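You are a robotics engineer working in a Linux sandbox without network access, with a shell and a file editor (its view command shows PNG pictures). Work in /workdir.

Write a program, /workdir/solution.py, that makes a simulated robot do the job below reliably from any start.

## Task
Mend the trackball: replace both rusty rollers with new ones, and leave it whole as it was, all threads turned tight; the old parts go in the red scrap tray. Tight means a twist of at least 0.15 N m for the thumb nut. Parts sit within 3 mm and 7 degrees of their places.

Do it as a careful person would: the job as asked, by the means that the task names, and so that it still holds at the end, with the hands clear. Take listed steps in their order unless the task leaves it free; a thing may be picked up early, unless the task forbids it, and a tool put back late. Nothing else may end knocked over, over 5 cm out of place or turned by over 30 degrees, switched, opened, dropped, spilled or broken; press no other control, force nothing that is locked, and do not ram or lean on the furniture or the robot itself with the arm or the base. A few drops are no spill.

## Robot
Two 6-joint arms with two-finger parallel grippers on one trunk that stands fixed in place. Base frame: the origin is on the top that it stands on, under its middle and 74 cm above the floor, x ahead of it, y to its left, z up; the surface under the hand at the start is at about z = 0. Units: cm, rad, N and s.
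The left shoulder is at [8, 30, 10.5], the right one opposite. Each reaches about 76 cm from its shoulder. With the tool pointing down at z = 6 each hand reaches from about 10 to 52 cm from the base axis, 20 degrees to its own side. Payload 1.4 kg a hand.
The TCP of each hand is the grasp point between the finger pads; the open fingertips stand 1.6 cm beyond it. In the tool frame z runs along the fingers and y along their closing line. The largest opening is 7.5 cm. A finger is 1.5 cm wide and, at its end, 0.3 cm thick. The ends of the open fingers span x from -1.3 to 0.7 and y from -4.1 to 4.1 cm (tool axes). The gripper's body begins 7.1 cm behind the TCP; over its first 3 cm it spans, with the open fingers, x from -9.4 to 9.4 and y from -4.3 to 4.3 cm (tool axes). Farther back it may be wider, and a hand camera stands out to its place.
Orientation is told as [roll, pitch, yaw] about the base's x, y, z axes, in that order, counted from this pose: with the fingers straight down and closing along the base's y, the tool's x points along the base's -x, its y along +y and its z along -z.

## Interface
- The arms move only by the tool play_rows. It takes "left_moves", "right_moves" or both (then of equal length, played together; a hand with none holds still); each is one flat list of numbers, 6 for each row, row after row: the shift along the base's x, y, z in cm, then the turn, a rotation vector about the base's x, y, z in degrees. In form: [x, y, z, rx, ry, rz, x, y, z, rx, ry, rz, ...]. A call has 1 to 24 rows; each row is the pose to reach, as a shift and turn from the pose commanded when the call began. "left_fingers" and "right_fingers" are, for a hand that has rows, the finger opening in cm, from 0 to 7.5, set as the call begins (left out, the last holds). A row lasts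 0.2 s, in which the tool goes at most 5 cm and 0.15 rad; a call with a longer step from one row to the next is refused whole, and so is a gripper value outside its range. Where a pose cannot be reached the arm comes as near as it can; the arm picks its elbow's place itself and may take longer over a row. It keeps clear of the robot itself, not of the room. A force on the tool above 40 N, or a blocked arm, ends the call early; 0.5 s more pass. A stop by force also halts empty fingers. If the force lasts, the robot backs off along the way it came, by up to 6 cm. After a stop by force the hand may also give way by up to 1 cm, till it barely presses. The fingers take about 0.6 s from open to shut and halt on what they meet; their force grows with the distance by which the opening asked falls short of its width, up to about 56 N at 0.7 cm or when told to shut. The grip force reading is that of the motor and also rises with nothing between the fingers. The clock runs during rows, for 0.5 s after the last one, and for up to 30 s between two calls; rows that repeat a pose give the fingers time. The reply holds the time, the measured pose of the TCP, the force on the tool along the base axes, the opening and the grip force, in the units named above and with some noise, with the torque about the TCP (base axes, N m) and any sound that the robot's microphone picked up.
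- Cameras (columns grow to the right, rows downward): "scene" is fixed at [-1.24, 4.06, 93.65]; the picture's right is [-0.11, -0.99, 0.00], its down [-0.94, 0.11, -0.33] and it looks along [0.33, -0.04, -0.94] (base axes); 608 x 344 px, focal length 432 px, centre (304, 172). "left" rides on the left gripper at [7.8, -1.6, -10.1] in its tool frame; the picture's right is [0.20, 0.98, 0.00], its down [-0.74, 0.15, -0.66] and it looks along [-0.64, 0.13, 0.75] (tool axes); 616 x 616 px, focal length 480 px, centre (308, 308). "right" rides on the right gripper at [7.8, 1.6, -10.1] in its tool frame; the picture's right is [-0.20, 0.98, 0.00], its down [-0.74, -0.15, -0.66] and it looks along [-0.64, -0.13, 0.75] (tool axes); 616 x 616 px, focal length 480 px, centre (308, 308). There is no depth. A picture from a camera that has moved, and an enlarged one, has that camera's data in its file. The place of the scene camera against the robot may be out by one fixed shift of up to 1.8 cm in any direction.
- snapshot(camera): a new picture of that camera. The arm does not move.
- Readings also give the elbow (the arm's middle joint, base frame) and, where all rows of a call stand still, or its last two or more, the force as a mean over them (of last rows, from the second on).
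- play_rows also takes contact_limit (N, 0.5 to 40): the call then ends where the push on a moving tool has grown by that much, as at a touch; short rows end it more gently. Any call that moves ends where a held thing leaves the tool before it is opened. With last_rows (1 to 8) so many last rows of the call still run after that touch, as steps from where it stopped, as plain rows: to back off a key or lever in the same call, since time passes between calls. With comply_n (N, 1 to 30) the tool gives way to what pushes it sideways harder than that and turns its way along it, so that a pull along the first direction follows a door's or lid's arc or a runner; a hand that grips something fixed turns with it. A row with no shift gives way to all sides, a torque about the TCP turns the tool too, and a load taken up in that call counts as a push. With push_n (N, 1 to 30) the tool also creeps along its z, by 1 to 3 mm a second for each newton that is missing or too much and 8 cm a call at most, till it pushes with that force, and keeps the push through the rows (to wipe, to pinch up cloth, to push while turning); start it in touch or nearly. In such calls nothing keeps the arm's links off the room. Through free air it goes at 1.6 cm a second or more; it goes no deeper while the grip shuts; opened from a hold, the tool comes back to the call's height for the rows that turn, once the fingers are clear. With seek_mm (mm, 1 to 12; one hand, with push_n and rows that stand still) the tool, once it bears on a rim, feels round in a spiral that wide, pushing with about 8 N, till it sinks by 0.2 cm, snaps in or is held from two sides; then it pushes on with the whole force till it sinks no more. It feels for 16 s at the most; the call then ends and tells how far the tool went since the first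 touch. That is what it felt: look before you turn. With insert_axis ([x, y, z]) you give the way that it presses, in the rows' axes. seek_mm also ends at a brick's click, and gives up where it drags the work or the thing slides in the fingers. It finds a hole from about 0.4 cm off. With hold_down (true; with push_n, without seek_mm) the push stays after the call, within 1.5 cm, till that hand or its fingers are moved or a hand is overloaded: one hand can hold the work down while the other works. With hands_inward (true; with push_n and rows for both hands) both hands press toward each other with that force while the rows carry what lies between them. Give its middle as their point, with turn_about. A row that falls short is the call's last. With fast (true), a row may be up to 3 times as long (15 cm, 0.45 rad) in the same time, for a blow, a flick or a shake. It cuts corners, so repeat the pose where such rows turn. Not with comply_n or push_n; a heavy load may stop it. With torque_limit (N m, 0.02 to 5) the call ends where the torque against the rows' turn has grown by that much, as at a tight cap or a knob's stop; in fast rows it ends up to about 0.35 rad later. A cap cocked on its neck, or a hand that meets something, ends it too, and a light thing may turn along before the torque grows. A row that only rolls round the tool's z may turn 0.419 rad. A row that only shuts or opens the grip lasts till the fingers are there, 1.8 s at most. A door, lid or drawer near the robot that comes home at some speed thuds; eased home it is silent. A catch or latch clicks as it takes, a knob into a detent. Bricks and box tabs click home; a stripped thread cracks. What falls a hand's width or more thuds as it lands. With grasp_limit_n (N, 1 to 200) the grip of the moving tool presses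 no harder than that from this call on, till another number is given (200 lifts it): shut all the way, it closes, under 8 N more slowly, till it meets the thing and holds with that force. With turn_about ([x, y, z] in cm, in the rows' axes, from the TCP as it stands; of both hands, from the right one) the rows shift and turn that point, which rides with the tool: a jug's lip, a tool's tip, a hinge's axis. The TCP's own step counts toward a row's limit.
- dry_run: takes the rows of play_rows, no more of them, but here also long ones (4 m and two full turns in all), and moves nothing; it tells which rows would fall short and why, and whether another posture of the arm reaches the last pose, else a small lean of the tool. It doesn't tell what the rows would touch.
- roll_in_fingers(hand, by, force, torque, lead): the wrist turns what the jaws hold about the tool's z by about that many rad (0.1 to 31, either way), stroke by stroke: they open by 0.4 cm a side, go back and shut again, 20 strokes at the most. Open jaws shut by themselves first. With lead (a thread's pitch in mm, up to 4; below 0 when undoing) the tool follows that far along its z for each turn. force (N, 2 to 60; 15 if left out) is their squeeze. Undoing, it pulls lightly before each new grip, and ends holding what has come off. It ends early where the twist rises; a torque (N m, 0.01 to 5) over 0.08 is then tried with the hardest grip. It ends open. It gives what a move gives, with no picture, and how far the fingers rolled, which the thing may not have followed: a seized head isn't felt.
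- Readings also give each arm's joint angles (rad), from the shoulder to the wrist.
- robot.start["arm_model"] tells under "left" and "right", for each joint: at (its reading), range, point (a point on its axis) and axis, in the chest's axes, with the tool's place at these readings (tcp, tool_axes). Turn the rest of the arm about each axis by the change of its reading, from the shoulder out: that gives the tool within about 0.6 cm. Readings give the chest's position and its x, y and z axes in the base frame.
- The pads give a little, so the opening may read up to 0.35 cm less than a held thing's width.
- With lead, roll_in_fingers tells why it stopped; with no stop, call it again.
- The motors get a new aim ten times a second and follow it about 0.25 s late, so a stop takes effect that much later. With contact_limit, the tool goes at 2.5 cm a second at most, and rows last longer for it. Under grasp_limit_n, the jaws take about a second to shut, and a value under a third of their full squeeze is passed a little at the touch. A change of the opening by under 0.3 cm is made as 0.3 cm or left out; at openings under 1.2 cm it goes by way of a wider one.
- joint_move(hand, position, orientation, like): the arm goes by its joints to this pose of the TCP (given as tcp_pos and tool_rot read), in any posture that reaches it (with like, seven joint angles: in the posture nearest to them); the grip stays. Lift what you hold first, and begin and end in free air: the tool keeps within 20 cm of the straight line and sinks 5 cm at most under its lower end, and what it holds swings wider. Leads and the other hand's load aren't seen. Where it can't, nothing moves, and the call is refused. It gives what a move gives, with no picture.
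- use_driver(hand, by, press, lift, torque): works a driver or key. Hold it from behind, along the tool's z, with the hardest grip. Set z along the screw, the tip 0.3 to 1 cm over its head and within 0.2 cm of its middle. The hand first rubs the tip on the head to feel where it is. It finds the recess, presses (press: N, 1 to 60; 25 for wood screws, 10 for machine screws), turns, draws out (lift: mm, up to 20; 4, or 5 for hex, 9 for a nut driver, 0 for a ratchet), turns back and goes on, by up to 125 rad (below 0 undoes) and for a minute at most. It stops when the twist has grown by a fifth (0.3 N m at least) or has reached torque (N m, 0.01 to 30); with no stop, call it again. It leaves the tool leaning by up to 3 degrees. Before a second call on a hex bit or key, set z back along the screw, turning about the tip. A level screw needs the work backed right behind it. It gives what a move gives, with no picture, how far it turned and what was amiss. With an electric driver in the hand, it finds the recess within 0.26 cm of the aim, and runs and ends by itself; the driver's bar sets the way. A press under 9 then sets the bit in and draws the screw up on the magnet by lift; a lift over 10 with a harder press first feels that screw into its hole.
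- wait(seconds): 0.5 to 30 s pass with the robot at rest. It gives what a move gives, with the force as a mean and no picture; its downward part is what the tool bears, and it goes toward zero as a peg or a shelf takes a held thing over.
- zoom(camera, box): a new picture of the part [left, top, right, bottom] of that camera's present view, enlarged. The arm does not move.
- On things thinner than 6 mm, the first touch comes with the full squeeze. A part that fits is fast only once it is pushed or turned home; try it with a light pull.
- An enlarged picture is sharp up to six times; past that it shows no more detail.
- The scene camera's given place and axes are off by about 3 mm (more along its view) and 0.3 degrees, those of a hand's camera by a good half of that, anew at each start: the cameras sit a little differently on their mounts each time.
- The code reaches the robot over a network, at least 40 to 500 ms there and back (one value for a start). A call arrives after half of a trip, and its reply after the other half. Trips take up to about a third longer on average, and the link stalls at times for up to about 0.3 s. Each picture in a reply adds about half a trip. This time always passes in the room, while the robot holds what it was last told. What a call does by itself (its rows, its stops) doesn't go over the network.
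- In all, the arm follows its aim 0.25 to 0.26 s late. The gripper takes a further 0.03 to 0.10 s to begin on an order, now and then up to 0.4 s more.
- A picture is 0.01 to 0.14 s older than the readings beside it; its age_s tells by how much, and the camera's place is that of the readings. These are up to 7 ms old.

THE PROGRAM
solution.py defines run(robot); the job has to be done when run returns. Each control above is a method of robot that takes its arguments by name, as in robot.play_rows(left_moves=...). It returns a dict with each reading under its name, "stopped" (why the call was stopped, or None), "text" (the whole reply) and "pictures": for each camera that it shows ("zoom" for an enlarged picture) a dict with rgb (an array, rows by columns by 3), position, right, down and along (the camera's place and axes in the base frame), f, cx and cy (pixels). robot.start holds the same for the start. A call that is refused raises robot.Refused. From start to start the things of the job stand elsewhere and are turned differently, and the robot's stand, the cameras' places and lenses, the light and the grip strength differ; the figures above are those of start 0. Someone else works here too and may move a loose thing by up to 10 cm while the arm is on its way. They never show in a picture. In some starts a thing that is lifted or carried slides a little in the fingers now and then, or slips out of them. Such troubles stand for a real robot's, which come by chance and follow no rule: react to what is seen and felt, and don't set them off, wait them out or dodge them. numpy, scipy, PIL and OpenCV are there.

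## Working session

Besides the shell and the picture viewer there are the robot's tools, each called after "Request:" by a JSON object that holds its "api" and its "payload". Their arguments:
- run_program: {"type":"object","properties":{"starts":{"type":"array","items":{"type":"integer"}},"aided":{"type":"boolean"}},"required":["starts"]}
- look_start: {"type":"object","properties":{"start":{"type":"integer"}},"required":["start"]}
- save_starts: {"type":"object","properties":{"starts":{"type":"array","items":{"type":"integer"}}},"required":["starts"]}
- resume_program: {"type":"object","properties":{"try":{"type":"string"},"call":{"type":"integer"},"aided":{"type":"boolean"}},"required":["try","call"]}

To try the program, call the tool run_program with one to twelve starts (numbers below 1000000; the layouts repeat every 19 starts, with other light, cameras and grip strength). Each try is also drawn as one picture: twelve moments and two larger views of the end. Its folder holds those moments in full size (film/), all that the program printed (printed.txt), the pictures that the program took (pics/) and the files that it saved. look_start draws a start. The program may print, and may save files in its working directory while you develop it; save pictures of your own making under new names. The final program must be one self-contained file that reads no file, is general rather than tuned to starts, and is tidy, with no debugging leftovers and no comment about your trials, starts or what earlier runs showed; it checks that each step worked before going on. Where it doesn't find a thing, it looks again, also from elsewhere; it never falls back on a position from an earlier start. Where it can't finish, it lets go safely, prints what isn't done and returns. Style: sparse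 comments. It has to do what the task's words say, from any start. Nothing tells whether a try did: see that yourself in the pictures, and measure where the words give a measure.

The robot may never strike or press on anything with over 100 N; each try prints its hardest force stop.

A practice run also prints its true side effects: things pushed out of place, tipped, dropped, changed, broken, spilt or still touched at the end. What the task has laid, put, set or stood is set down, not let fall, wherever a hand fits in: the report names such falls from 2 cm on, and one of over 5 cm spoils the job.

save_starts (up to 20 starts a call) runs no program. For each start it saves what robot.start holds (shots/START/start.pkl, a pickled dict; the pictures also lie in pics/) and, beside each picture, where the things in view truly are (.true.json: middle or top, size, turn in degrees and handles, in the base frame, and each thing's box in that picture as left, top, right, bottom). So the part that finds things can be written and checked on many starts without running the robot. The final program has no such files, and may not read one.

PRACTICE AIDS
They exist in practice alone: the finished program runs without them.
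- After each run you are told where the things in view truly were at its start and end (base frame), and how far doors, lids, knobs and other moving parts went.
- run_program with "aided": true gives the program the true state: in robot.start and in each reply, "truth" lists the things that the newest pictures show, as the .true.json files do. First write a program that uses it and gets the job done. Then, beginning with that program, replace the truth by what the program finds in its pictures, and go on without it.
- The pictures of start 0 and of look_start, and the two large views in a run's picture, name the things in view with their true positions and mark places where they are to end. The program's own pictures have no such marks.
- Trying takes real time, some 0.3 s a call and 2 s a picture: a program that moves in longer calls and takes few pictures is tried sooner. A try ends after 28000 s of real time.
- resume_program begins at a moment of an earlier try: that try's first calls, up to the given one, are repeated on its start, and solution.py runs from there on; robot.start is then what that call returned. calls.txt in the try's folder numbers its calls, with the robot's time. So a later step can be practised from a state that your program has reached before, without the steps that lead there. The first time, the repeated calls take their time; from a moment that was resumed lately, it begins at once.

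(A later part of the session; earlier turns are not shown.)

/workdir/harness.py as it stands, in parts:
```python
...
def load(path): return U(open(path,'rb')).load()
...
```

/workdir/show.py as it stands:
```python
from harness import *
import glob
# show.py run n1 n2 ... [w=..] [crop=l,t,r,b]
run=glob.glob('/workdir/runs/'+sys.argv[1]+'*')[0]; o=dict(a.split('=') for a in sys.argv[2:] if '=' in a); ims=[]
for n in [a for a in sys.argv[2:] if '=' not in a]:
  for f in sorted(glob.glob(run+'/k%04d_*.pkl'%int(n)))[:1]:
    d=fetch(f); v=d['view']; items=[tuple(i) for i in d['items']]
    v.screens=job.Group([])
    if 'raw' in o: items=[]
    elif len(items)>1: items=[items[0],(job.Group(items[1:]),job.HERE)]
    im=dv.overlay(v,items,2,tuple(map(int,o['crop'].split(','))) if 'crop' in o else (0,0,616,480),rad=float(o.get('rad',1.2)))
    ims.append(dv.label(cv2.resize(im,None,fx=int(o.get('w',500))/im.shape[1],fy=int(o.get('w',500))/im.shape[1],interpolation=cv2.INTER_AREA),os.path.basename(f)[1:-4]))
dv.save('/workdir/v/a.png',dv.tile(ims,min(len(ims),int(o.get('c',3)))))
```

Request:
{"api": "run_program", "payload": {"starts": [95,96,97,98,99,100,101,102,103,104,105]}}

```text
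start 95: the program ran to its end; ended at 1102 s after 789 calls; force stops 0; side effects: none; picture: runs/035_start95/film.png
truly, at the start (base frame, cm): new roller middle [26.2, 14.1, 2.4], turned 5.0 degrees; new roller middle [34.4, -24.6, 2.4], turned -56.0 degrees; ball middle [36.3, 2.6, 4.9], turned -90.0 degrees; trackball cover middle [36.3, 2.6, 5.7], turned -90.0 degrees; thumb nut middle [31.3, 7.6, 6.9], turned -90.0 degrees; thumb nut middle [41.3, -2.4, 6.9], turned -90.0 degrees; red scrap tray top [22.2, -24.5, 1.8], turned 132.0 degrees; scrap tray middle [22.2, -24.5, 2.7], turned -48.0 degrees; trackball base middle [36.3, 2.6, 4.2], turned -90.0 degrees; trackball project board middle [36.3, 2.6, 1.6], turned -90.0 degrees; patch lead middle [25.5, 52.5, 0.3]; trackball leaflet middle [61.3, 2.6, 13.3], turned -90.0 degrees; phono plug middle [34.8, 61.5, 0.6], turned -90.0 degrees; patch lead middle [25.5, 59.4, 0.3]
truly, at the end (base frame, cm): new roller middle [35.6, 6.0, 3.6], turned 179.0 degrees; ball middle [36.3, 2.7, 4.9], turned -88.0 degrees; trackball cover middle [36.3, 2.7, 5.7], turned -91.0 degrees; thumb nut middle [31.3, 7.7, 6.9], turned 69.0 degrees; thumb nut middle [41.2, -2.4, 6.9], turned 50.0 degrees; rusty roller middle [24.0, -26.8, 2.9], turned -150.0 degrees; rusty roller middle [23.6, -23.8, 2.9], turned -135.0 degrees; red scrap tray top [22.2, -24.5, 1.8], turned 132.0 degrees; scrap tray middle [22.2, -24.5, 2.7], turned -48.0 degrees; patch lead middle [25.5, 52.5, 0.3]; trackball base middle [36.3, 2.6, 4.2], turned -91.0 degrees; trackball project board middle [36.3, 2.6, 1.6], turned -90.0 degrees
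end step 19 calls 789 sim 1102 wall 1879 cpu 100

start 96: the program ran to its end; ended at 1107 s after 782 calls; force stops 0; side effects: none; picture: runs/035_start96/film.png
truly, at the start (base frame, cm): new roller middle [21.3, -19.5, 2.5], turned -147.0 degrees; new roller middle [19.0, 0.2, 2.4], turned -11.0 degrees; ball middle [31.3, 7.6, 4.9], turned -90.0 degrees; trackball cover middle [31.3, 7.6, 5.7], turned -90.0 degrees; thumb nut middle [26.3, 12.6, 6.9], turned -90.0 degrees; thumb nut middle [36.3, 2.6, 6.9], turned -90.0 degrees; red scrap tray top [39.8, -15.4, 1.8], turned 90.0 degrees; scrap tray middle [39.8, -15.4, 2.7], turned -90.0 degrees; trackball base middle [31.3, 7.6, 4.2], turned -90.0 degrees; trackball project board middle [31.3, 7.6, 1.6], turned -90.0 degrees; trackball leaflet middle [57.1, 9.7, 13.3], turned -90.0 degrees
truly, at the end (base frame, cm): new roller middle [34.7, 6.9, 3.6], turned -91.0 degrees; new roller middle [30.7, 11.0, 3.6], turned 179.0 degrees; ball middle [31.4, 7.6, 4.9], turned -42.0 degrees; trackball cover middle [31.4, 7.6, 5.7], turned -91.0 degrees; thumb nut middle [26.4, 12.7, 6.9], turned 65.0 degrees; thumb nut middle [36.2, 2.5, 6.9], turned 84.0 degrees; rusty roller middle [38.4, -18.8, 2.9], turned -90.0 degrees; rusty roller middle [39.9, -12.7, 2.9], turned 180.0 degrees; red scrap tray top [39.9, -15.4, 1.8], turned 90.0 degrees; scrap tray middle [39.9, -15.4, 2.7], turned -90.0 degrees; trackball base middle [31.3, 7.6, 4.2], turned -91.0 degrees; trackball project board middle [31.3, 7.6, 1.6], turned -90.0 degrees; trackball leaflet middle [57.1, 9.7, 13.3], turned -90.0 degrees
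end step 19 calls 782 sim 1107 wall 1823 cpu 104

start 97: the program ran to its end; ended at 1170 s after 697 calls; force stops 0; side effects: none; picture: runs/035_start97/film.png
truly, at the start (base frame, cm): new roller middle [41.2, 2.3, 2.4], turned 99.0 degrees; new roller middle [9.3, -5.4, 1.1], turned -143.0 degrees; ball middle [31.3, 7.6, 4.9], turned -90.0 degrees; trackball cover middle [31.3, 7.6, 5.7], turned -90.0 degrees; thumb nut middle [26.3, 12.6, 6.9], turned -90.0 degrees; thumb nut middle [36.3, 2.6, 6.9], turned -90.0 degrees; red scrap tray top [39.8, -15.4, 1.8], turned 90.0 degrees; scrap tray middle [39.8, -15.4, 2.7], turned -90.0 degrees; trackball base middle [31.3, 7.6, 4.2], turned -90.0 degrees; trackball project board middle [31.3, 7.6, 1.6], turned -90.0 degrees; trackball leaflet middle [56.8, 6.5, 13.3], turned -91.0 degrees; monitor plug middle [30.1, 55.3, 0.6], turned -90.0 degrees; monitor plug middle [30.1, 59.5, 0.6], turned -90.0 degrees; patch lead middle [20.5, 57.5, 0.3]; phono plug middle [29.8, 62.3, 0.6], turned -90.0 degrees; phono plug middle [29.8, 66.5, 0.6], turned -90.0 degrees
truly, at the end (base frame, cm): new roller middle [30.7, 11.0, 3.6], turned 179.0 degrees; new roller middle [34.7, 6.9, 3.6], turned -91.0 degrees; ball middle [31.4, 7.7, 4.9], turned -92.0 degrees; trackball cover middle [31.3, 7.7, 5.7], turned -91.0 degrees; thumb nut middle [26.4, 12.7, 6.9], turned 78.0 degrees; thumb nut middle [36.3, 2.6, 6.9], turned 58.0 degrees; rusty roller middle [39.8, -19.1, 2.9], turned -177.0 degrees; rusty roller middle [39.1, -14.3, 2.9], turned -85.0 degrees; red scrap tray top [39.8, -15.4, 1.8], turned 90.0 degrees; patch lead middle [20.5, 57.5, 0.3]; monitor plug middle [30.1, 59.5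, 0.6], turned -90.0 degrees; scrap tray middle [39.8, -15.4, 2.7], turned -90.0 degrees; phono plug middle [29.8, 62.3, 0.6], turned -90.0 degrees; patch lead middle [20.5, 64.4, 0.3]; phono plug middle [29.8, 66.5, 0.6], turned -90.0 degrees; trackball base middle [31.3, 7.6, 4.2], turned -91.0 degrees
end step 19 calls 697 sim 1170 wall 1727 cpu 115

start 98: the program ran to its end; ended at 1270 s after 801 calls; force stops 0; side effects: none; picture: runs/035_start98/film.png
truly, at the start (base frame, cm): new roller middle [23.8, 1.6, 2.4], turned 78.0 degrees; new roller middle [25.5, -26.7, 2.4], turned -58.0 degrees; ball middle [36.3, 2.6, 4.9], turned -90.0 degrees; trackball cover middle [36.3, 2.6, 5.7], turned -90.0 degrees; thumb nut middle [31.3, 7.6, 6.9], turned -90.0 degrees; thumb nut middle [41.3, -2.4, 6.9], turned -90.0 degrees; red scrap tray top [44.8, -20.4, 1.8], turned 90.0 degrees; scrap tray middle [44.8, -20.4, 2.7], turned -90.0 degrees; monitor plug middle [35.1, 50.3, 0.6], turned -90.0 degrees; monitor plug middle [35.1, 54.5, 0.6], turned -90.0 degrees; trackball base middle [36.3, 2.6, 4.2], turned -90.0 degrees; patch lead middle [25.5, 52.5, 0.3]; trackball project board middle [36.3, 2.6, 1.6], turned -90.0 degrees; phono plug middle [34.8, 57.3, 0.6], turned -90.0 degrees; trackball leaflet middle [62.4, 3.5, 13.3], turned -91.0 degrees; phono plug middle [34.8, 61.5, 0.6], turned -90.0 degrees
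truly, at the end (base frame, cm): new roller middle [35.7, 6.0, 3.6], turned 180.0 degrees; ball middle [36.3, 2.7, 4.9], turned -91.0 degrees; trackball cover middle [36.4, 2.7, 5.7], turned -90.0 degrees; thumb nut middle [31.3, 7.7, 6.9], turned 119.0 degrees; thumb nut middle [41.3, -2.4, 6.9], turned 38.0 degrees; rusty roller middle [44.7, -23.4, 2.8], turned -180.0 degrees; rusty roller middle [44.8, -17.7, 2.8], turned 180.0 degrees; red scrap tray top [44.8, -20.4, 1.8], turned 90.0 degrees; patch lead middle [25.5, 59.4, 0.3]; scrap tray middle [44.8, -20.4, 2.7], turned -90.0 degrees; trackball base middle [36.3, 2.6, 4.2], turned -90.0 degrees; trackball project board middle [36.3, 2.6, 1.6], turned -90.0 degrees
end step 19 calls 801 sim 1270 wall 2175 cpu 97

start 99: the program ran to its end; ended at 1181 s after 763 calls; force stops 0; side effects: none; picture: runs/035_start99/film.png
truly, at the start (base frame, cm): new roller middle [17.3, -8.7, 2.4], turned -104.0 degrees; new roller middle [29.4, -2.6, 2.4], turned -148.0 degrees; ball middle [31.3, 7.6, 4.9], turned -90.0 degrees; trackball cover middle [31.3, 7.6, 5.7], turned -90.0 degrees; thumb nut middle [26.3, 12.6, 6.9], turned -90.0 degrees; thumb nut middle [36.3, 2.6, 6.9], turned -90.0 degrees; red scrap tray top [38.2, -14.6, 1.8], turned 99.0 degrees; scrap tray middle [38.2, -14.6, 2.7], turned -81.0 degrees; trackball base middle [31.3, 7.6, 4.2], turned -90.0 degrees; trackball project board middle [31.3, 7.6, 1.6], turned -90.0 degrees; trackball leaflet middle [57.0, 8.5, 13.3], turned -90.0 degrees; monitor plug middle [30.1, 55.3, 0.6], turned -90.0 degrees; monitor plug middle [30.1, 59.5, 0.6], turned -90.0 degrees; patch lead middle [20.5, 57.5, 0.3]; phono plug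 middle [29.8, 62.3, 0.6], turned -90.0 degrees; phono plug middle [29.8, 66.5, 0.6], turned -90.0 degrees
truly, at the end (base frame, cm): new roller middle [30.7, 10.9, 3.6], turned 180.0 degrees; ball middle [31.4, 7.6, 4.9], turned -90.0 degrees; trackball cover middle [31.4, 7.5, 5.7], turned -90.0 degrees; thumb nut middle [26.4, 12.6, 6.9], turned 74.0 degrees; thumb nut middle [36.3, 2.5, 6.9], turned 92.0 degrees; rusty roller middle [38.6, -17.6, 2.9], turned -171.0 degrees; rusty roller middle [37.8, -11.2, 2.9], turned -175.0 degrees; red scrap tray top [38.2, -14.6, 1.8], turned 99.0 degrees; patch lead middle [20.5, 57.5, 0.3]; monitor plug middle [30.1, 59.5, 0.6], turned -90.0 degrees; scrap tray middle [38.2, -14.6, 2.7], turned -81.0 degrees; phono plug middle [29.8, 62.3, 0.6], turned -90.0 degrees; patch lead middle [20.5, 64.4, 0.3]; phono plug middle [29.8, 66.5, 0.6], turned -90.0 degrees; trackball base middle [31.3, 7.6, 4.2], turned -91.0 degrees; trackball project board middle [31.3, 7.6, 1.6], turned -90.0 degrees
end step 19 calls 763 sim 1180 wall 1871 cpu 100

start 100: the program ran to its end; ended at 1109 s after 778 calls; force stops 0; side effects: none; picture: runs/035_start100/film.png
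truly, at the start (base frame, cm): new roller middle [41.6, -3.9, 2.4], turned 112.0 degrees; new roller middle [34.8, -13.5, 2.5], turned 94.0 degrees; ball middle [31.3, -2.4, 4.9], turned -90.0 degrees; trackball cover middle [31.3, -2.4, 5.7], turned -90.0 degrees; thumb nut middle [26.3, 2.6, 6.9], turned -90.0 degrees; thumb nut middle [36.3, -7.4, 6.9], turned -90.0 degrees; red scrap tray top [39.8, -25.4, 1.8], turned 90.0 degrees; scrap tray middle [39.8, -25.4, 2.7], turned -90.0 degrees; trackball base middle [31.3, -2.4, 4.2], turned -90.0 degrees; trackball project board middle [31.3, -2.4, 1.6], turned -90.0 degrees; trackball leaflet middle [56.3, -2.4, 13.3], turned -90.0 degrees
truly, at the end (base frame, cm): new roller middle [34.6, -3.1, 3.6], turned -91.0 degrees; ball middle [31.3, -2.4, 4.9], turned -134.0 degrees; trackball cover middle [31.2, -2.3, 5.7], turned -91.0 degrees; thumb nut middle [26.4, 2.7, 6.9], turned 80.0 degrees; thumb nut middle [36.2, -7.5, 6.9], turned 47.0 degrees; rusty roller middle [39.9, -28.1, 2.9], turned 178.0 degrees; rusty roller middle [40.0, -22.7, 2.9], turned -179.0 degrees; red scrap tray top [39.8, -25.4, 1.8], turned 90.0 degrees; scrap tray middle [39.8, -25.4, 2.7], turned -90.0 degrees; trackball base middle [31.3, -2.4, 4.2], turned -91.0 degrees; trackball project board middle [31.3, -2.4, 1.6], turned -90.0 degrees; trackball leaflet middle [56.3, -2.4, 13.3], turned -90.0 degrees
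end step 19 calls 778 sim 1108 wall 1825 cpu 104

start 101: the program ran to its end; ended at 1213 s after 711 calls; force stops 0; side effects: none; picture: runs/035_start101/film.png
truly, at the start (base frame, cm): new roller middle [18.9, 14.4, 2.4], turned 143.0 degrees; new roller middle [24.6, -14.8, 2.5], turned -76.0 degrees; ball middle [31.3, 7.6, 4.9], turned -90.0 degrees; trackball cover middle [31.3, 7.6, 5.7], turned -90.0 degrees; thumb nut middle [26.3, 12.6, 6.9], turned -90.0 degrees; thumb nut middle [36.3, 2.6, 6.9], turned -90.0 degrees; red scrap tray top [39.8, -15.4, 1.8], turned 90.0 degrees; scrap tray middle [39.8, -15.4, 2.7], turned -90.0 degrees; trackball base middle [31.3, 7.6, 4.2], turned -90.0 degrees; trackball project board middle [31.3, 7.6, 1.6], turned -90.0 degrees; trackball leaflet middle [56.7, 8.5, 13.3], turned -90.0 degrees
truly, at the end (base frame, cm): ball middle [31.4, 7.6, 4.9], turned -42.0 degrees; trackball cover middle [31.4, 7.5, 5.7], turned -90.0 degrees; thumb nut middle [36.4, 2.6, 6.9], turned 21.0 degrees; rusty roller middle [39.8, -18.3, 2.9], turned -180.0 degrees; rusty roller middle [39.9, -12.4, 2.9], turned 179.0 degrees; red scrap tray top [39.8, -15.4, 1.8], turned 90.0 degrees; scrap tray middle [39.8, -15.4, 2.7], turned -90.0 degrees; trackball base middle [31.4, 7.6, 4.2], turned -90.0 degrees; trackball project board middle [31.3, 7.6, 1.6], turned -90.0 degrees; trackball leaflet middle [56.7, 8.5, 13.3], turned -90.0 degrees
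end step 19 calls 711 sim 1213 wall 2005 cpu 117

start 102: the program ran to its end; ended at 1002 s after 689 calls; force stops 0; side effects: none; picture: runs/035_start102/film.png
truly, at the start (base frame, cm): new roller middle [18.7, 6.8, 2.4], turned 152.0 degrees; new roller middle [21.2, 14.5, 2.4], turned 106.0 degrees; ball middle [31.3, 7.6, 4.9], turned -90.0 degrees; trackball cover middle [31.3, 7.6, 5.7], turned -90.0 degrees; thumb nut middle [26.3, 12.6, 6.9], turned -90.0 degrees; thumb nut middle [36.3, 2.6, 6.9], turned -90.0 degrees; red scrap tray top [39.8, -15.4, 1.8], turned 90.0 degrees; scrap tray middle [39.8, -15.4, 2.7], turned -90.0 degrees; trackball base middle [31.3, 7.6, 4.2], turned -90.0 degrees; trackball project board middle [31.3, 7.6, 1.6], turned -90.0 degrees; trackball leaflet middle [57.2, 6.4, 13.3], turned -89.0 degrees; monitor plug middle [30.1, 55.3, 0.6], turned -90.0 degrees; monitor plug middle [30.1, 59.5, 0.6], turned -90.0 degrees; patch lead middle [20.5, 57.5, 0.3]; phono plug middle [29.8, 62.3, 0.6], turned -90.0 degrees; phono plug middle [29.8, 66.5, 0.6], turned -90.0 degrees
truly, at the end (base frame, cm): new roller middle [34.6, 6.9, 3.6], turned -91.0 degrees; ball middle [31.3, 7.6, 4.9], turned -95.0 degrees; trackball cover middle [31.3, 7.6, 5.7], turned -90.0 degrees; thumb nut middle [26.3, 12.6, 6.9], turned 67.0 degrees; thumb nut middle [36.3, 2.5, 6.9], turned 68.0 degrees; rusty roller middle [39.8, -18.7, 2.9], turned -178.0 degrees; rusty roller middle [39.7, -12.2, 2.9], turned 177.0 degrees; red scrap tray top [39.8, -15.4, 1.8], turned 90.0 degrees; scrap tray middle [39.8, -15.4, 2.7], turned -90.0 degrees; patch lead middle [20.5, 64.4, 0.3]; trackball base middle [31.3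, 7.6, 4.2], turned -90.0 degrees; trackball project board middle [31.3, 7.6, 1.6], turned -90.0 degrees
#189 Mishap: the arm was stopped on its way
end step 19 calls 689 sim 1002 wall 1541 cpu 112

start 103: the program ran to its end; ended at 1010 s after 763 calls; force stops 0; side effects: none; picture: runs/035_start103/film.png
truly, at the start (base frame, cm): new roller middle [18.4, -20.9, 2.4], turned -141.0 degrees; new roller middle [18.3, 6.4, 2.4], turned -130.0 degrees; ball middle [31.3, 7.6, 4.9], turned -90.0 degrees; trackball cover middle [31.3, 7.6, 5.7], turned -90.0 degrees; thumb nut middle [26.3, 12.6, 6.9], turned -90.0 degrees; thumb nut middle [36.3, 2.6, 6.9], turned -90.0 degrees; red scrap tray top [38.0, -13.7, 1.8], turned 101.0 degrees; scrap tray middle [38.0, -13.7, 2.7], turned -79.0 degrees; trackball base middle [31.3, 7.6, 4.2], turned -90.0 degrees; trackball project board middle [31.3, 7.6, 1.6], turned -90.0 degrees; monitor plug middle [30.1, 55.3, 0.6], turned -90.0 degrees; trackball leaflet middle [57.1, 4.4, 13.3], turned -90.0 degrees
truly, at the end (base frame, cm): new roller middle [30.7, 11.0, 3.6], turned 179.0 degrees; new roller middle [34.7, 7.0, 3.6], turned -90.0 degrees; ball middle [31.4, 7.7, 4.9], turned -46.0 degrees; trackball cover middle [31.4, 7.6, 5.7], turned -90.0 degrees; thumb nut middle [36.3, 2.6, 7.0], turned 87.0 degrees; rusty roller middle [38.3, -16.7, 2.8], turned -171.0 degrees; rusty roller middle [37.6, -10.9, 2.9], turned -169.0 degrees; red scrap tray top [38.0, -13.7, 1.8], turned 101.0 degrees; monitor plug middle [30.1, 55.3, 0.6], turned -90.0 degrees; scrap tray middle [38.0, -13.7, 2.7], turned -79.0 degrees; trackball base middle [31.4, 7.6, 4.2], turned -90.0 degrees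; trackball project board middle [31.3, 7.6, 1.6], turned -90.0 degrees
#709 Mishap: a nut jams above the cover
end step 19 calls 763 sim 1010 wall 1576 cpu 101

start 104: the program ran to its end; ended at 1015 s after 722 calls; force stops 0; side effects: none; picture: runs/035_start104/film.png
truly, at the start (base frame, cm): new roller middle [24.2, -10.1, 2.5], turned -133.0 degrees; new roller middle [17.2, 11.8, 2.2], turned -162.0 degrees; ball middle [31.3, 7.6, 4.9], turned -90.0 degrees; trackball cover middle [31.3, 7.6, 5.7], turned -90.0 degrees; thumb nut middle [26.3, 12.6, 6.9], turned -90.0 degrees; thumb nut middle [36.3, 2.6, 6.9], turned -90.0 degrees; red scrap tray top [39.8, -15.4, 1.8], turned 90.0 degrees; scrap tray middle [39.8, -15.4, 2.7], turned -90.0 degrees; trackball base middle [31.3, 7.6, 4.2], turned -90.0 degrees; trackball project board middle [31.3, 7.6, 1.6], turned -90.0 degrees; trackball leaflet middle [56.3, 7.6, 13.3], turned -90.0 degrees; monitor plug middle [30.1, 59.5, 0.6], turned -90.0 degrees; patch lead middle [20.5, 57.5, 0.3]; phono plug middle [29.8, 62.3, 0.6], turned -90.0 degrees; phono plug middle [29.8, 66.5, 0.6], turned -90.0 degrees; patch lead middle [20.5, 64.4, 0.3]
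truly, at the end (base frame, cm): new roller middle [34.7, 6.9, 3.6], turned -90.0 degrees; new roller middle [30.6, 10.9, 3.6], turned -179.0 degrees; ball middle [31.3, 7.6, 4.9], turned -87.0 degrees; trackball cover middle [31.4, 7.6, 5.7], turned -90.0 degrees; thumb nut middle [26.3, 12.6, 6.9], turned 109.0 degrees; thumb nut middle [36.3, 2.6, 6.9], turned 79.0 degrees; rusty roller middle [39.8, -18.4, 2.9], turned 179.0 degrees; rusty roller middle [39.8, -12.7, 2.9], turned -179.0 degrees; red scrap tray top [39.8, -15.4, 1.8], turned 90.0 degrees; scrap tray middle [39.8, -15.4, 2.7], turned -90.0 degrees; patch lead middle [20.5, 64.4, 0.3]; phono plug middle [29.8, 66.5, 0.6], turned -90.0 degrees; trackball base middle [31.3, 7.6, 4.2], turned -90.0 degrees; trackball project board middle [31.3, 7.6, 1.6], turned -90.0 degrees
end step 19 calls 722 sim 1015 wall 1698 cpu 102

start 105: the program ran to its end; ended at 1076 s after 725 calls; force stops 0; side effects: none; picture: runs/035_start105/film.png
truly, at the start (base frame, cm): new roller middle [22.5, 6.1, 2.3], turned -23.0 degrees; new roller middle [16.0, -12.2, 1.1], turned -127.0 degrees; ball middle [36.3, 7.6, 4.9], turned -90.0 degrees; trackball cover middle [36.3, 7.6, 5.7], turned -90.0 degrees; thumb nut middle [31.3, 12.6, 6.9], turned -90.0 degrees; thumb nut middle [41.3, 2.6, 6.9], turned -90.0 degrees; red scrap tray top [44.8, -15.4, 1.8], turned 90.0 degrees; scrap tray middle [44.8, -15.4, 2.7], turned -90.0 degrees; trackball base middle [36.3, 7.6, 4.2], turned -90.0 degrees; trackball project board middle [36.3, 7.6, 1.6], turned -90.0 degrees; trackball leaflet middle [61.3, 7.6, 13.3], turned -90.0 degrees; phono plug middle [34.8, 66.5, 0.6], turned -90.0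 degrees; patch lead middle [25.5, 64.4, 0.3]
truly, at the end (base frame, cm): new roller middle [39.7, 6.9, 3.6], turned -90.0 degrees; new roller middle [35.7, 10.9, 3.6], turned 180.0 degrees; ball middle [36.4, 7.6, 4.9], turned -90.0 degrees; trackball cover middle [36.4, 7.6, 5.7], turned -90.0 degrees; thumb nut middle [31.4, 12.6, 6.9], turned 88.0 degrees; thumb nut middle [41.3, 2.6, 6.9], turned 31.0 degrees; rusty roller middle [44.9, -18.4, 2.9], turned 179.0 degrees; rusty roller middle [44.7, -12.4, 2.9], turned 179.0 degrees; red scrap tray top [44.8, -15.4, 1.8], turned 90.0 degrees; patch lead middle [25.5, 57.5, 0.3]; scrap tray middle [44.8, -15.4, 2.7], turned -90.0 degrees; trackball base middle [36.3, 7.6, 4.2], turned -90.0 degrees; trackball project board middle [36.3, 7.6, 1.6], turned -90.0 degrees
#322 Mishap: the arm was stopped on its way
end step 19 calls 725 sim 1076 wall 1757 cpu 107
```

```bash
cd /workdir && grep -E "^#(6[4-9][0-9]|7[0-9][0-9]) " runs/035_start103/trace.txt | cut -c1-260
```

```text
#642    wind -3.78 [-0.01 -0.03 0.38 -0.3 0.1 1.2] F[2.7, -4.6, 3.5] T[-0.33, -0.06, 0.07] w2.34 g26
#644    stud [-0.12 -0.04  1.85] (5.16 -5.12 8.60 y-152 l2) F[2.2, -2.3, 0.0] T[-0.29, -0.04, 0.1] w2.34 g26
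#649    grip (3.7,) (5.00 -5.11 8.57 y-151 l2) F[1.3, -1.6, 0.1] T[0.02, 0.01, -0.03] w3.74 g0
#650   travel left (4.77 -5.01 11.61 y-44 l1) 7.0s
#651   gauge 0.500 -> 0.434 case 0.73/102[-0.04 -0.02 -0.12 0.1 0.2 -0.0] ar -
#652    settle z9.68 [0.06 0.06 0.19] -> [0.06 0.06 0.19 -0.1 -0.1 -0.3] n0 F[6.3, -5.6, 2.3] T[0.05, 0.02, 0.01] w3.74 g0
#653    settle z8.48 [0.06 0.04 0.20] -> [0.06 0.04 0.20 -0.1 -0.1 -0.3] n0 F[7.1, -8.8, 3.3] T[0.04, 0.03, 0.05] w3.74 g0
#656    settle z8.48 [0.09 0.07 0.02] -> [-0.04 -0.08 0.04 -0.2 -0.1 -0.3] n1 F[5.6, -5.0, 1.9] T[0.05, 0.04, -0.02] w3.74 g0
#657    wind -3.79 [-0.10 -0.11 -0.09 0.2 0.3 1.1] F[5.0, -6.8, 1.8] T[0.04, 0.09, 0.07] w2.30 g20
#662    settle z8.42 [0.21 0.19 0.10] -> [0.03 0.14 0.11 0.3 -0.5 -0.4] n3 F[0.0, 0.9, -0.3] T[-0.01, 0.02, 0.04] w3.71 g0
#663    wind -3.79 [0.02 0.01 -0.03 -0.1 -0.2 1.1] F[0.9, -1.3, -0.1] T[0.01, 0.13, 0.1] w2.22 g16
#667    settle z8.36 [0.13 0.27 0.08] -> [0.02 -0.00 0.24 -0.6 0.3 -0.0] n2 F[1.2, -1.1, 0.1] T[0.02, 0.08, -0.03] w3.72 g0
#668    wind -3.77 [-0.04 -0.01 -0.18 0.1 0.5 1.5] F[4.2, -4.9, 0.8] T[-0.24, -0.04, 0.07] w2.25 g19
#672    settle z8.30 [0.27 0.15 -0.01] -> [0.03 -0.02 0.09 -0.3 -0.3 -0.2] n2 F[-2.4, 1.1, -1.2] T[0.01, -0.01, 0.0] w3.65 g0
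#673    wind -3.78 [-0.03 -0.08 -0.03 -0.1 0.1 1.1] F[5.4, -7.6, 2.6] T[0.15, 0.14, 0.1] w2.31 g20
#677    settle z8.24 [0.19 0.25 0.05] -> [0.01 0.01 0.10 0.1 -0.5 -0.4] n2 F[-6.3, 3.6, -2.9] T[0.05, -0.1, -0.06] w3.72 g0
#678    grip (0,) (4.77 -5.31 8.15 y65 l1) F[-2.0, 1.8, 0.4] T[-0.12, -0.1, -0.05] w2.34 g53
#680    wind -3.48 [-0.10 -0.10 -0.01 0.2 -0.2 1.3] F[3.5, -4.0, 1.1] T[-0.17, -0.22, 0.1] w2.34 g53
#684    twist_home False [0.08, 0.09, 0.1, 0.1] (5.19 -4.90 8.14 y-151 l0) F[2.5, -3.4, 1.4] T[-0.39, -0.26, 0.1] w2.34 g53
#689    settle z8.19 [0.28 0.32 0.04] -> [-0.02 0.05 0.13 0.4 -0.5 -0.6] n3 F[-0.4, 1.1, -0.8] T[-0.01, -0.05, -0.07] w3.74 g0
#690    grip (0,) (4.86 -5.16 8.07 y66 l1) F[2.7, -1.2, 2.0] T[0.06, 0.0, -0.07] w2.33 g53
#692 !! play_rows stopped in row 10 (left hand): the torque grew by the amount asked; the commanded pose is now the measured one stopped in row 10 (left hand): the torque grew by the amount asked; the commanded pose is now the measured one
#692    wind -2.60 [-0.14 -0.24 -0.12 -0.3 0.1 52.4] F[-2.5, 4.6, 0.4] T[-0.02, 0.27, -0.15] w2.31 g53
#705    twist_home True [0.21, 0.21, 0.22, 0.26, 0.21, 0.26, 0.23, 0.27, 0.28, 0.3, 0.33, 0.31, 0.35] (5.06 -4.95 8.05 y-139 l0) F[1.1, -2.6, 0.5] T[-0.48, -0.56, 0.35] w2.31 g53
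#706    grip (0,) (4.92 -5.01 8.01 y-138 l0) F[-3.5, 4.5, -0.5] T[-0.24, -0.36, -0.19] w2.31 g53
#707    grip (3.7,) (4.84 -5.00 8.06 y-138 l0) F[-2.7, 2.4, -0.7] T[0.03, 0.04, -0.04] w3.72 g0
#709   gauge 0.096 -> 0.246 case 0.59/209[0.02 0.10 -0.05 0.2 0.0 0.1] ar 0.64/297[0.01 0.01 0.01 -0.1 0.0 0.1]
#709 MISHAP Mishap: a nut jams above the cover
#709 RECOVER {'keep': True}
#710    grip (4.92,) (5.09 -5.20 11.17 y-136 l1) F[-2.8, 3.9, -2.5] T[-0.01, -0.02, -0.03] w4.91 g0
#712   travel left (4.88 -5.05 11.12 y-43 l1) 5.7s
#713   gauge 0.246 -> 0.071 case 0.70/97[-0.08 -0.03 -0.05 0.1 0.1 -0.1] ar -
#717    settle z9.32 [0.05 0.19 -0.15] -> [0.04 0.11 0.09 -0.1 -0.1 -0.2] n3 F[0.8, -0.5, -0.2] T[0.06, 0.03, 0.06] w3.72 g0
#718    settle z8.12 [-0.01 0.11 0.06] -> [-0.01 0.11 0.06 -0.1 -0.0 -0.4] n0 F[6.8, -6.3, 2.4] T[0.05, 0.06, -0.03] w3.72 g0
#723    settle z8.12 [0.05 0.40 -0.01] -> [0.05 0.12 0.07 -0.0 0.2 -0.3] n3 F[4.1, -3.3, 2.0] T[-0.03, 0.06, 0.03] w3.72 g0
#724    grip (0,) (4.85 -5.40 8.03 y66 l0) F[-1.1, 2.6, 0.3] T[0.1, -0.07, -0.04] w2.24 g53
#725 !! play_rows stopped in row 4 (left hand): the torque grew by the amount asked; the commanded pose is now the measured one stopped in row 4 (left hand): the torque grew by the amount asked; the commanded pose is now the measured one
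#725    wind -0.17 [0.01 -0.14 -0.08 -0.2 0.4 -168.7] F[3.3, -2.4, 2.6] T[-0.3, -0.28, -0.11] w2.24 g53
#738    twist_home False [0.08, 0.13, 0.06, 0.14, 0.08, 0.12, 0.19, 0.13, 0.15, 0.1, 0.12, 0.11, 0.12] (4.58 -5.07 8.01 y-2 l0) F[-7.5, 4.0, -0.3] T[0.07, -0.18, 0.12] w2.20 g52
#740    settle z8.12 [0.02 -0.07 0.04] -> [0.02 -0.07 0.04 -0.4 0.1 -0.4] n0 F[6.0, -4.7, 2.1] T[0.06, 0.02, -0.09] w3.71 g0
#741    grip (0,) (4.94 -5.03 8.02 y66 l0) F[-2.4, 2.4, -0.3] T[0.09, 0.14, 0.0] w2.34 g53
#742 !! play_rows stopped in row 7 (left hand): the torque grew by the amount asked; the commanded pose is now the measured one stopped in row 7 (left hand): the torque grew by the amount asked; the commanded pose is now the measured one
#742    wind -0.45 [0.06 0.02 -0.09 -0.1 -0.1 175.7] F[1.8, 0.2, 0.4] T[-0.12, -0.09, -0.11] w2.33 g53
#753    twist_home True [0.14, 0.26, 0.18, 0.22, 0.21, 0.3, 0.36, 0.25, 0.3, 0.42, 0.37] (4.79 -5.13 8.00 y-7 l0) F[-6.7, 5.6, 0.3] T[-0.16, -0.11, 0.37] w2.33 g53
#754    grip (0,) (4.82 -5.14 8.03 y-7 l0) F[1.8, 0.0, 0.6] T[0.01, 0.05, -0.09] w2.33 g53
#755    grip (3.7,) (4.82 -5.15 8.04 y-7 l0) F[0.8, 0.1, 0.9] T[-0.01, -0.01, -0.08] w3.73 g0
#757   gauge 0.061 -> -0.073 case 0.75/127[0.04 0.11 -0.05 0.2 0.0 0.0] ar -
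#757 CHECKPOINT 18 t=998
#757 STEP 18 checking the scrap tray
#758   travel left (-5.99 31.92 15.19 y0 l3) 4.3s
#759   travel right (4.84 -25.48 9.97 y21 l4) 2.6s
#760   locate rusty roller 0.70/1.00 [0.08 0.11 -0.07 -0.0 0.1 0.1] (7.72 -24.25 2.59 y9)  case - ar -
#760 CHECKPOINT 19 t=1004
#760 STEP 19 checking the scrap tray
#761   travel right (4.55 -19.79 10.00 y31 l4) 2.3s
#762   locate rusty roller 0.65/1.00 [0.01 0.03 0.01 -0.0 0.3 0.1] (6.98 -18.38 2.60 y11)  case - ar -
#762 CHECKPOINT 20 t=1007
#763   travel right (-6.20 -40.79 15.23 y5 l3) 3.4s
```

```bash
cd /workdir && grep -E "^#(18[6-9]|19[0-3]) " runs/035_start102/trace.txt | cut -c1-400; grep -E "^#(31[8-9]|32[0-6]) " runs/035_start105/trace.txt | cut -c1-400; for s in runs/035_*; do echo $s; grep -E "twist_home True" -A4 $s/trace.txt | grep -E "twist_home|gauge" | cut -c1-150; done
```

```text
#188   load cover 0.71/0.31 [-0.02 0.01 0.02 0.2 0.1 0.0] (-0.08 0.02 4.71 y-0) w0.94 case - ar 0.78/112[0.02 -0.09 0.01 -0.1 -0.1 -0.1]
#189 !! play_rows stopped in row 16 (left hand): the held thing left the tool; the commanded pose is now the measured one stopped in row 16 (left hand): the held thing left the tool; the commanded pose is now the measured one
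#189 MISHAP Mishap: the arm was stopped on its way
#189 RECOVER {'keep': True}
#190   load cover None [0.00 0.00 0.00 0.0 0.0 0.0] (-1.92 22.18 2.87 y-0) w0.00 case - ar 0.61/222[0.25 -0.24 0.03 -0.2 -0.3 -0.1]
#191    grip (1.2,) (-1.71 26.78 10.96 y0 l1) F[-1.4, -0.2, -1.5] T[0.04, -0.03, -0.01] w1.20 g0
#193   travel left (-4.82 22.25 13.12 y1 l4) 2.2s
#318    grip (0, 30) (-20.03 -19.49 1.93 y53 l3) F[-0.9, -3.8, -0.3] T[0.03, -0.04, 0.05] w1.31 g22
#321   load new roller 0.82/0.58 [0.02 -0.02 -0.05 -0.0 0.1 -0.1] (-19.83 -19.20 3.65 y53) w1.31 case - ar 0.71/267[-0.04 0.00 0.01 0.1 -0.0 0.0]
#322 !! play_rows stopped in row 6 (right hand): the held thing left the tool; the commanded pose is now the measured one stopped in row 6 (right hand): the held thing left the tool; the commanded pose is now the measured one
#322 MISHAP Mishap: the arm was stopped on its way
#322 RECOVER {'keep': True}
#323   load new roller None [0.00 0.00 0.00 0.0 0.0 0.0] (-15.22 -13.61 6.50 y61) w0.07 case - ar 0.72/402[-0.00 0.07 -0.01 -0.0 -0.0 0.2]
#324    grip (1.27,) (-15.42 -13.88 7.35 y61 l5) F[-1.3, -1.5, -1.1] T[0.04, 0.0, 0.0] w1.27 g0
runs/035_start100
#600    twist_home True [0.25, 0.23, 0.32, 0.32, 0.04, 0.34, 0.38, 0.47] (-5.17 4.93 8.21 y-32 l0) F[-2.9, 3.0, -0.5] T[0.22, 0.14, 0.47] w2.17 g54
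#604   gauge 0.077 -> 0.121 case 0.57/331[0.03 -0.06 -0.05 -0.1 0.0 0.3] ar 0.76/164[0.01 0.01 0.00 -0.1 0.2 0.1]
#769    twist_home True [0.39, 0.43, 0.27, 0.17, 0.3, 0.37, 0.52, 0.76] (5.00 -4.98 8.07 y113 l0) F[-6.6, -4.9, 1.0] T[0.03, -0.2, 0.76] w2.17 g54
#773   gauge -0.001 -> -0.059 case 0.56/396[0.03 0.06 -0.15 -0.1 0.1 0.1] ar 0.59/96[0.02 -0.05 0.08 -0.0 -0.2 -0.2]
runs/035_start101
#554    twist_home True [0.28, 0.27, 0.37, 0.43, 0.46] (-5.31 4.93 8.04 y-9 l0) F[-4.4, 3.1, 0.2] T[0.14, 0.12, 0.46] w2.17 g50
#558   gauge -0.015 -> -0.089 case 0.66/351[-0.01 0.09 0.01 0.1 -0.0 0.0] ar 0.51/67[0.00 -0.00 -0.00 0.0 -0.0 -0.0]
#701    twist_home True [0.38, 0.25, 0.29, 0.26, 0.31, 0.31, 0.37, 0.41] (4.95 -4.86 8.01 y-108 l0) F[-1.1, 1.0, -0.7] T[-0.17, -0.37, 0.41] w2.32 g50
#705   gauge -0.039 -> -0.083 case 0.70/159[0.01 0.01 -0.05 0.1 0.0 0.0] ar 0.65/104[0.01 0.05 0.13 -0.1 -0.3 0.0]
runs/035_start102
#576    twist_home True [0.2, 0.22, 0.28, 0.39, 0.42, 0.47] (-5.16 4.96 8.16 y-1 l0) F[-1.9, 1.8, -0.4] T[0.02, 0.07, 0.47] w2.16 g52
#580   gauge 0.074 -> -0.029 case 0.52/346[0.00 -0.04 0.03 -0.1 -0.0 0.2] ar 0.55/71[0.01 0.00 -0.00 0.1 -0.1 -0.1]
#679    twist_home True [0.17, 0.23, 0.32, 0.38, 0.44, 0.56] (4.77 -5.15 8.00 y0 l0) F[-7.7, 5.3, 0.0] T[-0.18, -0.05, 0.56] w2.16 g53
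#683   gauge 0.040 -> -0.027 case 0.67/176[-0.01 -0.02 0.06 -0.1 -0.0 -0.0] ar 0.67/42[-0.01 -0.00 0.02 0.0 -0.1 -0.0]
runs/035_start103
#586    twist_home True [0.23, 0.27, 0.36, 0.4, 0.3, 0.51] (-5.23 4.98 8.03 y3 l0) F[-1.4, 1.4, -0.1] T[-0.07, 0.03, 0.51] w2.24 g53
#590   gauge 0.072 -> 0.132 case 0.62/337[0.09 0.07 -0.01 0.1 -0.1 0.5] ar 0.59/60[-0.01 0.00 0.01 0.0 -0.0 -0.0]
#705    twist_home True [0.21, 0.21, 0.22, 0.26, 0.21, 0.26, 0.23, 0.27, 0.28, 0.3, 0.33, 0.31, 0.35] (5.06 -4.95 8.05 y-139 l0) F[1.1, -2.6, 0.5] T[-
#709   gauge 0.096 -> 0.246 case 0.59/209[0.02 0.10 -0.05 0.2 0.0 0.1] ar 0.64/297[0.01 0.01 0.01 -0.1 0.0 0.1]
#753    twist_home True [0.14, 0.26, 0.18, 0.22, 0.21, 0.3, 0.36, 0.25, 0.3, 0.42, 0.37] (4.79 -5.13 8.00 y-7 l0) F[-6.7, 5.6, 0.3] T[-0.16, -0.11, 0.
#757   gauge 0.061 -> -0.073 case 0.75/127[0.04 0.11 -0.05 0.2 0.0 0.0] ar -
runs/035_start104
#557    twist_home True [0.29, 0.3, 0.33, 0.38, 0.48, 0.54] (-5.26 5.00 8.05 y-5 l0) F[-3.3, 3.2, -1.0] T[-0.19, 0.03, 0.54] w2.18 g54
#561   gauge 0.009 -> -0.073 case 0.62/365[0.01 0.02 0.01 -0.0 0.0 0.5] ar 0.52/63[-0.00 0.00 0.01 0.0 -0.0 -0.0]
#712    twist_home True [0.29, 0.29, 0.34, 0.38, 0.47, 0.48] (4.60 -5.19 8.40 y11 l0) F[-6.5, 3.4, 0.4] T[0.13, 0.1, 0.48] w2.18 g54
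#716   gauge -0.009 -> -0.115 case 0.70/237[0.04 0.08 -0.03 0.1 0.0 0.1] ar 0.72/111[-0.00 0.00 -0.01 -0.1 0.0 -0.1]
runs/035_start105
#573    twist_home True [0.23, 0.4, 0.41, 0.5] (-5.26 4.84 8.12 y17 l0) F[-0.7, 0.3, 0.3] T[0.28, 0.1, 0.5] w2.21 g58
#577   gauge -0.012 -> -0.096 case 0.65/218[0.01 0.00 0.03 -0.1 -0.0 0.3] ar 0.68/119[0.01 0.00 -0.01 0.0 -0.0 -0.0]
#715    twist_home True [0.36, 0.29, 0.31, 0.29, 0.27, 0.39, 0.36, 0.42] (4.80 -5.20 8.08 y38 l6) F[-12.9, 8.2, 0.9] T[-0.31, -0.58, 0.42] w2.32 g58
#719   gauge -0.000 -> -0.175 case 0.60/305[-0.10 0.02 -0.04 0.1 0.2 0.0] ar 0.56/52[-0.01 -0.00 -0.01 0.0 -0.0 -0.1]
runs/035_start95
#566    twist_home True [0.24, 0.27, 0.32, 0.4, 0.49] (-5.33 5.02 8.03 y-9 l1) F[-5.0, 2.6, 0.3] T[0.23, 0.02, 0.49] w2.27 g56
#570   gauge 0.049 -> 0.004 case 0.65/377[0.05 -0.03 -0.04 -0.0 -0.0 0.2] ar 0.64/71[-0.01 -0.00 0.01 0.0 0.0 0.0]
#780    twist_home True [0.45, 0.27, 0.4, 0.31, 0.15, 0.13, 0.55, 0.75] (5.13 -5.13 7.99 y116 l6) F[-5.9, -6.9, -0.1] T[-0.1, 0.0, 0.75] w2.16 g56
#784   gauge -0.000 -> -0.092 case 0.57/398[-0.02 0.00 -0.02 -0.0 0.0 0.1] ar 0.60/124[0.01 -0.03 0.03 0.0 -0.1 -0.1]
runs/035_start96
#581    twist_home True [0.22, 0.19, 0.23, 0.29, 0.38, 0.14, 0.42, 0.47] (-5.28 4.91 8.04 y-3 l0) F[-3.2, 2.9, -0.8] T[0.07, 0.08, 0.47] w2.16 g50
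#585   gauge 0.001 -> -0.030 case 0.58/384[-0.01 -0.04 -0.04 -0.1 0.1 0.6] ar 0.59/71[0.00 0.00 -0.00 0.1 -0.1 -0.0]
#772    twist_home True [0.19, 0.27, 0.27, 0.44, 0.49] (4.86 -5.21 8.04 y41 l0) F[-8.9, 5.5, 0.4] T[0.04, -0.24, 0.49] w2.34 g51
#776   gauge -0.002 -> -0.156 case 0.59/325[-0.01 -0.04 -0.11 -0.0 0.1 0.1] ar 0.63/48[-0.01 -0.02 0.06 -0.0 -0.2 -0.0]
runs/035_start97
#564    twist_home True [0.2, 0.34, 0.39, 0.33, 0.41, 0.42] (-5.38 4.89 8.19 y13 l1) F[-7.0, 2.8, -0.5] T[0.0, -0.21, 0.42] w2.20 g55
#568   gauge 0.073 -> 0.074 case 0.64/257[0.06 -0.01 0.02 -0.0 -0.1 0.3] ar 0.67/105[-0.01 -0.00 0.01 -0.0 0.1 0.1]
#687    twist_home True [0.15, 0.11, 0.14, 0.15, 0.24, 0.31, 0.4, 0.19, 0.38, 0.16, 0.33, 0.5, 0.52] (4.52 -5.12 7.96 y-10 l1) F[-5.8, 4.6, 0.2] T[0.1
#691   gauge 0.026 -> -0.015 case 0.68/128[0.05 0.02 0.06 -0.0 -0.1 0.1] ar -
runs/035_start98
#564    twist_home True [0.18, 0.0, 0.17, 0.29, 0.4, 0.39, 0.44, 0.48] (-5.16 4.90 8.07 y5 l1) F[0.2, -0.8, 0.5] T[0.39, 0.11, 0.48] w2.16 g60
#568   gauge 0.014 -> -0.116 case 0.63/352[0.05 -0.06 -0.02 -0.1 -0.0 0.5] ar 0.57/67[0.01 -0.00 -0.01 -0.0 0.0 0.0]
#792    twist_home True [0.28, 0.32, 0.44, 0.44] (5.04 -5.21 8.09 y101 l9) F[5.8, 4.1, 5.7] T[-0.04, 0.13, 0.44] w2.21 g60
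#796   gauge -0.001 -> -0.085 case 0.67/393[-0.13 0.09 -0.04 0.0 0.2 0.0] ar 0.59/145[0.01 -0.01 0.02 0.0 -0.1 0.1]
runs/035_start99
#581    twist_home True [0.21, 0.24, 0.3, 0.33, 0.38, 0.47, 0.6] (-5.28 4.95 8.09 y6 l0) F[-2.3, 3.9, 0.6] T[0.17, 0.07, 0.6] w2.18 g53
#585   gauge 0.008 -> -0.062 case 0.66/355[-0.00 0.02 0.00 0.0 -0.0 -0.1] ar 0.57/66[0.00 0.00 -0.01 -0.0 -0.0 -0.0]
#752    twist_home True [0.27, 0.4, 0.38, 0.42, 0.55] (5.12 -4.66 8.14 y-136 l3) F[2.9, -3.3, 2.7] T[-0.13, -0.02, 0.55] w2.34 g53
#756   gauge -0.051 -> -0.067 case 0.62/226[-0.02 -0.07 -0.02 -0.0 -0.0 -0.0] ar 0.67/289[0.01 0.01 0.04 0.0 -0.1 0.1]
```

```bash
cd /workdir && f=$(ls shots/*/pics/*scene*.true.json | head -1); python -c "
import json,sys
d=json.load(open('$f'))
for t in (d if isinstance(d,list) else d.get('things',d)): print(t)
" | cut -c1-260 | head -12; ls runs/035_start103 | head -40; tail -5 runs/035_start103/calls.txt; cat runs/035_start103/printed.txt; python show.py 035_start103 709 713 757 w=520 c=3
```

```text
{'name': 'new roller', 'centre': [26.2, 14.1, 2.4], 'size': [4.8, 2.6, 2.6], 'yaw': 5.0, 'tilt': 13, 'foot_top_z': [0.7, 4.2], 'box': [231, 182, 245, 206]}
{'name': 'new roller', 'centre': [34.4, -24.6, 2.4], 'size': [4.8, 2.6, 2.6], 'yaw': -56.0, 'tilt': 13, 'foot_top_z': [0.7, 4.2], 'box': [395, 131, 417, 151]}
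{'name': 'ball', 'centre': [36.3, 2.6, 4.9], 'size': [5.7, 5.7, 5.7], 'yaw': -90.0, 'tilt': 1, 'foot_top_z': [1.9, 7.8], 'box': [274, 130, 299, 152]}
{'name': 'trackball cover', 'centre': [36.3, 2.6, 5.7], 'size': [12.8, 12.8, 3.4], 'yaw': -90.0, 'tilt': 0, 'foot_top_z': [4.0, 7.4], 'box': [255, 111, 319, 173]}
{'name': 'thumb nut', 'centre': [31.3, 7.6, 6.9], 'size': [2.4, 2.4, 1.2], 'yaw': -90.0, 'tilt': 0, 'foot_top_z': [6.3, 7.5], 'box': [259, 156, 271, 168]}
{'name': 'thumb nut', 'centre': [41.3, -2.4, 6.9], 'size': [2.4, 2.4, 1.2], 'yaw': -90.0, 'tilt': 0, 'foot_top_z': [6.3, 7.5], 'box': [300, 110, 312, 122]}
{'name': 'red scrap tray', 'top': [22.2, -24.5, 1.8], 'size': [14.0, 9.0], 'yaw': 132.0}
{'name': 'scrap tray', 'centre': [22.2, -24.5, 2.7], 'size': [15.0, 10.0, 2.5], 'yaw': -48.0, 'tilt': 0, 'foot_top_z': [1.4, 3.9], 'box': [378, 154, 454, 231]}
{'name': 'trackball base', 'centre': [36.3, 2.6, 4.2], 'size': [12.8, 12.8, 5.5], 'yaw': -90.0, 'tilt': 0, 'foot_top_z': [1.4, 6.9], 'box': [260, 115, 318, 177]}
{'name': 'trackball project board', 'centre': [36.3, 2.6, 1.6], 'size': [74.0, 30.0, 3.2], 'yaw': -90.0, 'tilt': 0, 'foot_top_z': [0.0, 3.2], 'box': [126, 77, 458, 229]}
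{'name': 'patch lead', 'centre': [25.5, 52.5, 0.3], 'corners': [[20.1, 54.4, 0.2], [19.9, 50.9, 0.2], [32.7, 50.3, 0.6], [32.7, 54.5, 0.6]], 'top_z': 0.6, 'box': [54, 192, 79, 248]}
{'name': 'phono plug', 'centre': [34.8, 57.3, 0.6], 'size': [1.2, 1.2, 4.5], 'yaw': -90.0, 'tilt': 90, 'foot_top_z': [0.0, 1.2], 'box': [44, 172, 51, 191]}
calls.txt
cp_00.pkl
cp_01.pkl
cp_02.pkl
cp_03.pkl
cp_04.pkl
cp_05.pkl
cp_06.pkl
cp_07.pkl
cp_08.pkl
cp_09.pkl
cp_10.pkl
cp_11.pkl
cp_12.pkl
cp_13.pkl
cp_14.pkl
cp_15.pkl
cp_16.pkl
cp_17.pkl
cp_18.pkl
cp_19.pkl
cp_20.pkl
film
film.png
k0004_board.pkl
k0006_peer.pkl
k0008_peer.pkl
k0010_peer.pkl
k0017_spot001.pkl
k0017_spot002.pkl
k0017_spot003.pkl
k0017_spot004.pkl
k0017_spot005.pkl
k0019_peer.pkl
k0021_peer.pkl
k0023_peer.pkl
k0025_locate.pkl
k0028_locate.pkl
k0031_locate.pkl
k0034_gauge.pkl
759 1004.4 s play_rows
760 1004.5 s snapshot
761 1006.7 s play_rows
762 1006.8 s snapshot
763 1010.1 s play_rows
#709 Mishap: a nut jams above the cover
end step 19 calls 763 sim 1010 wall 1576 cpu 101
```

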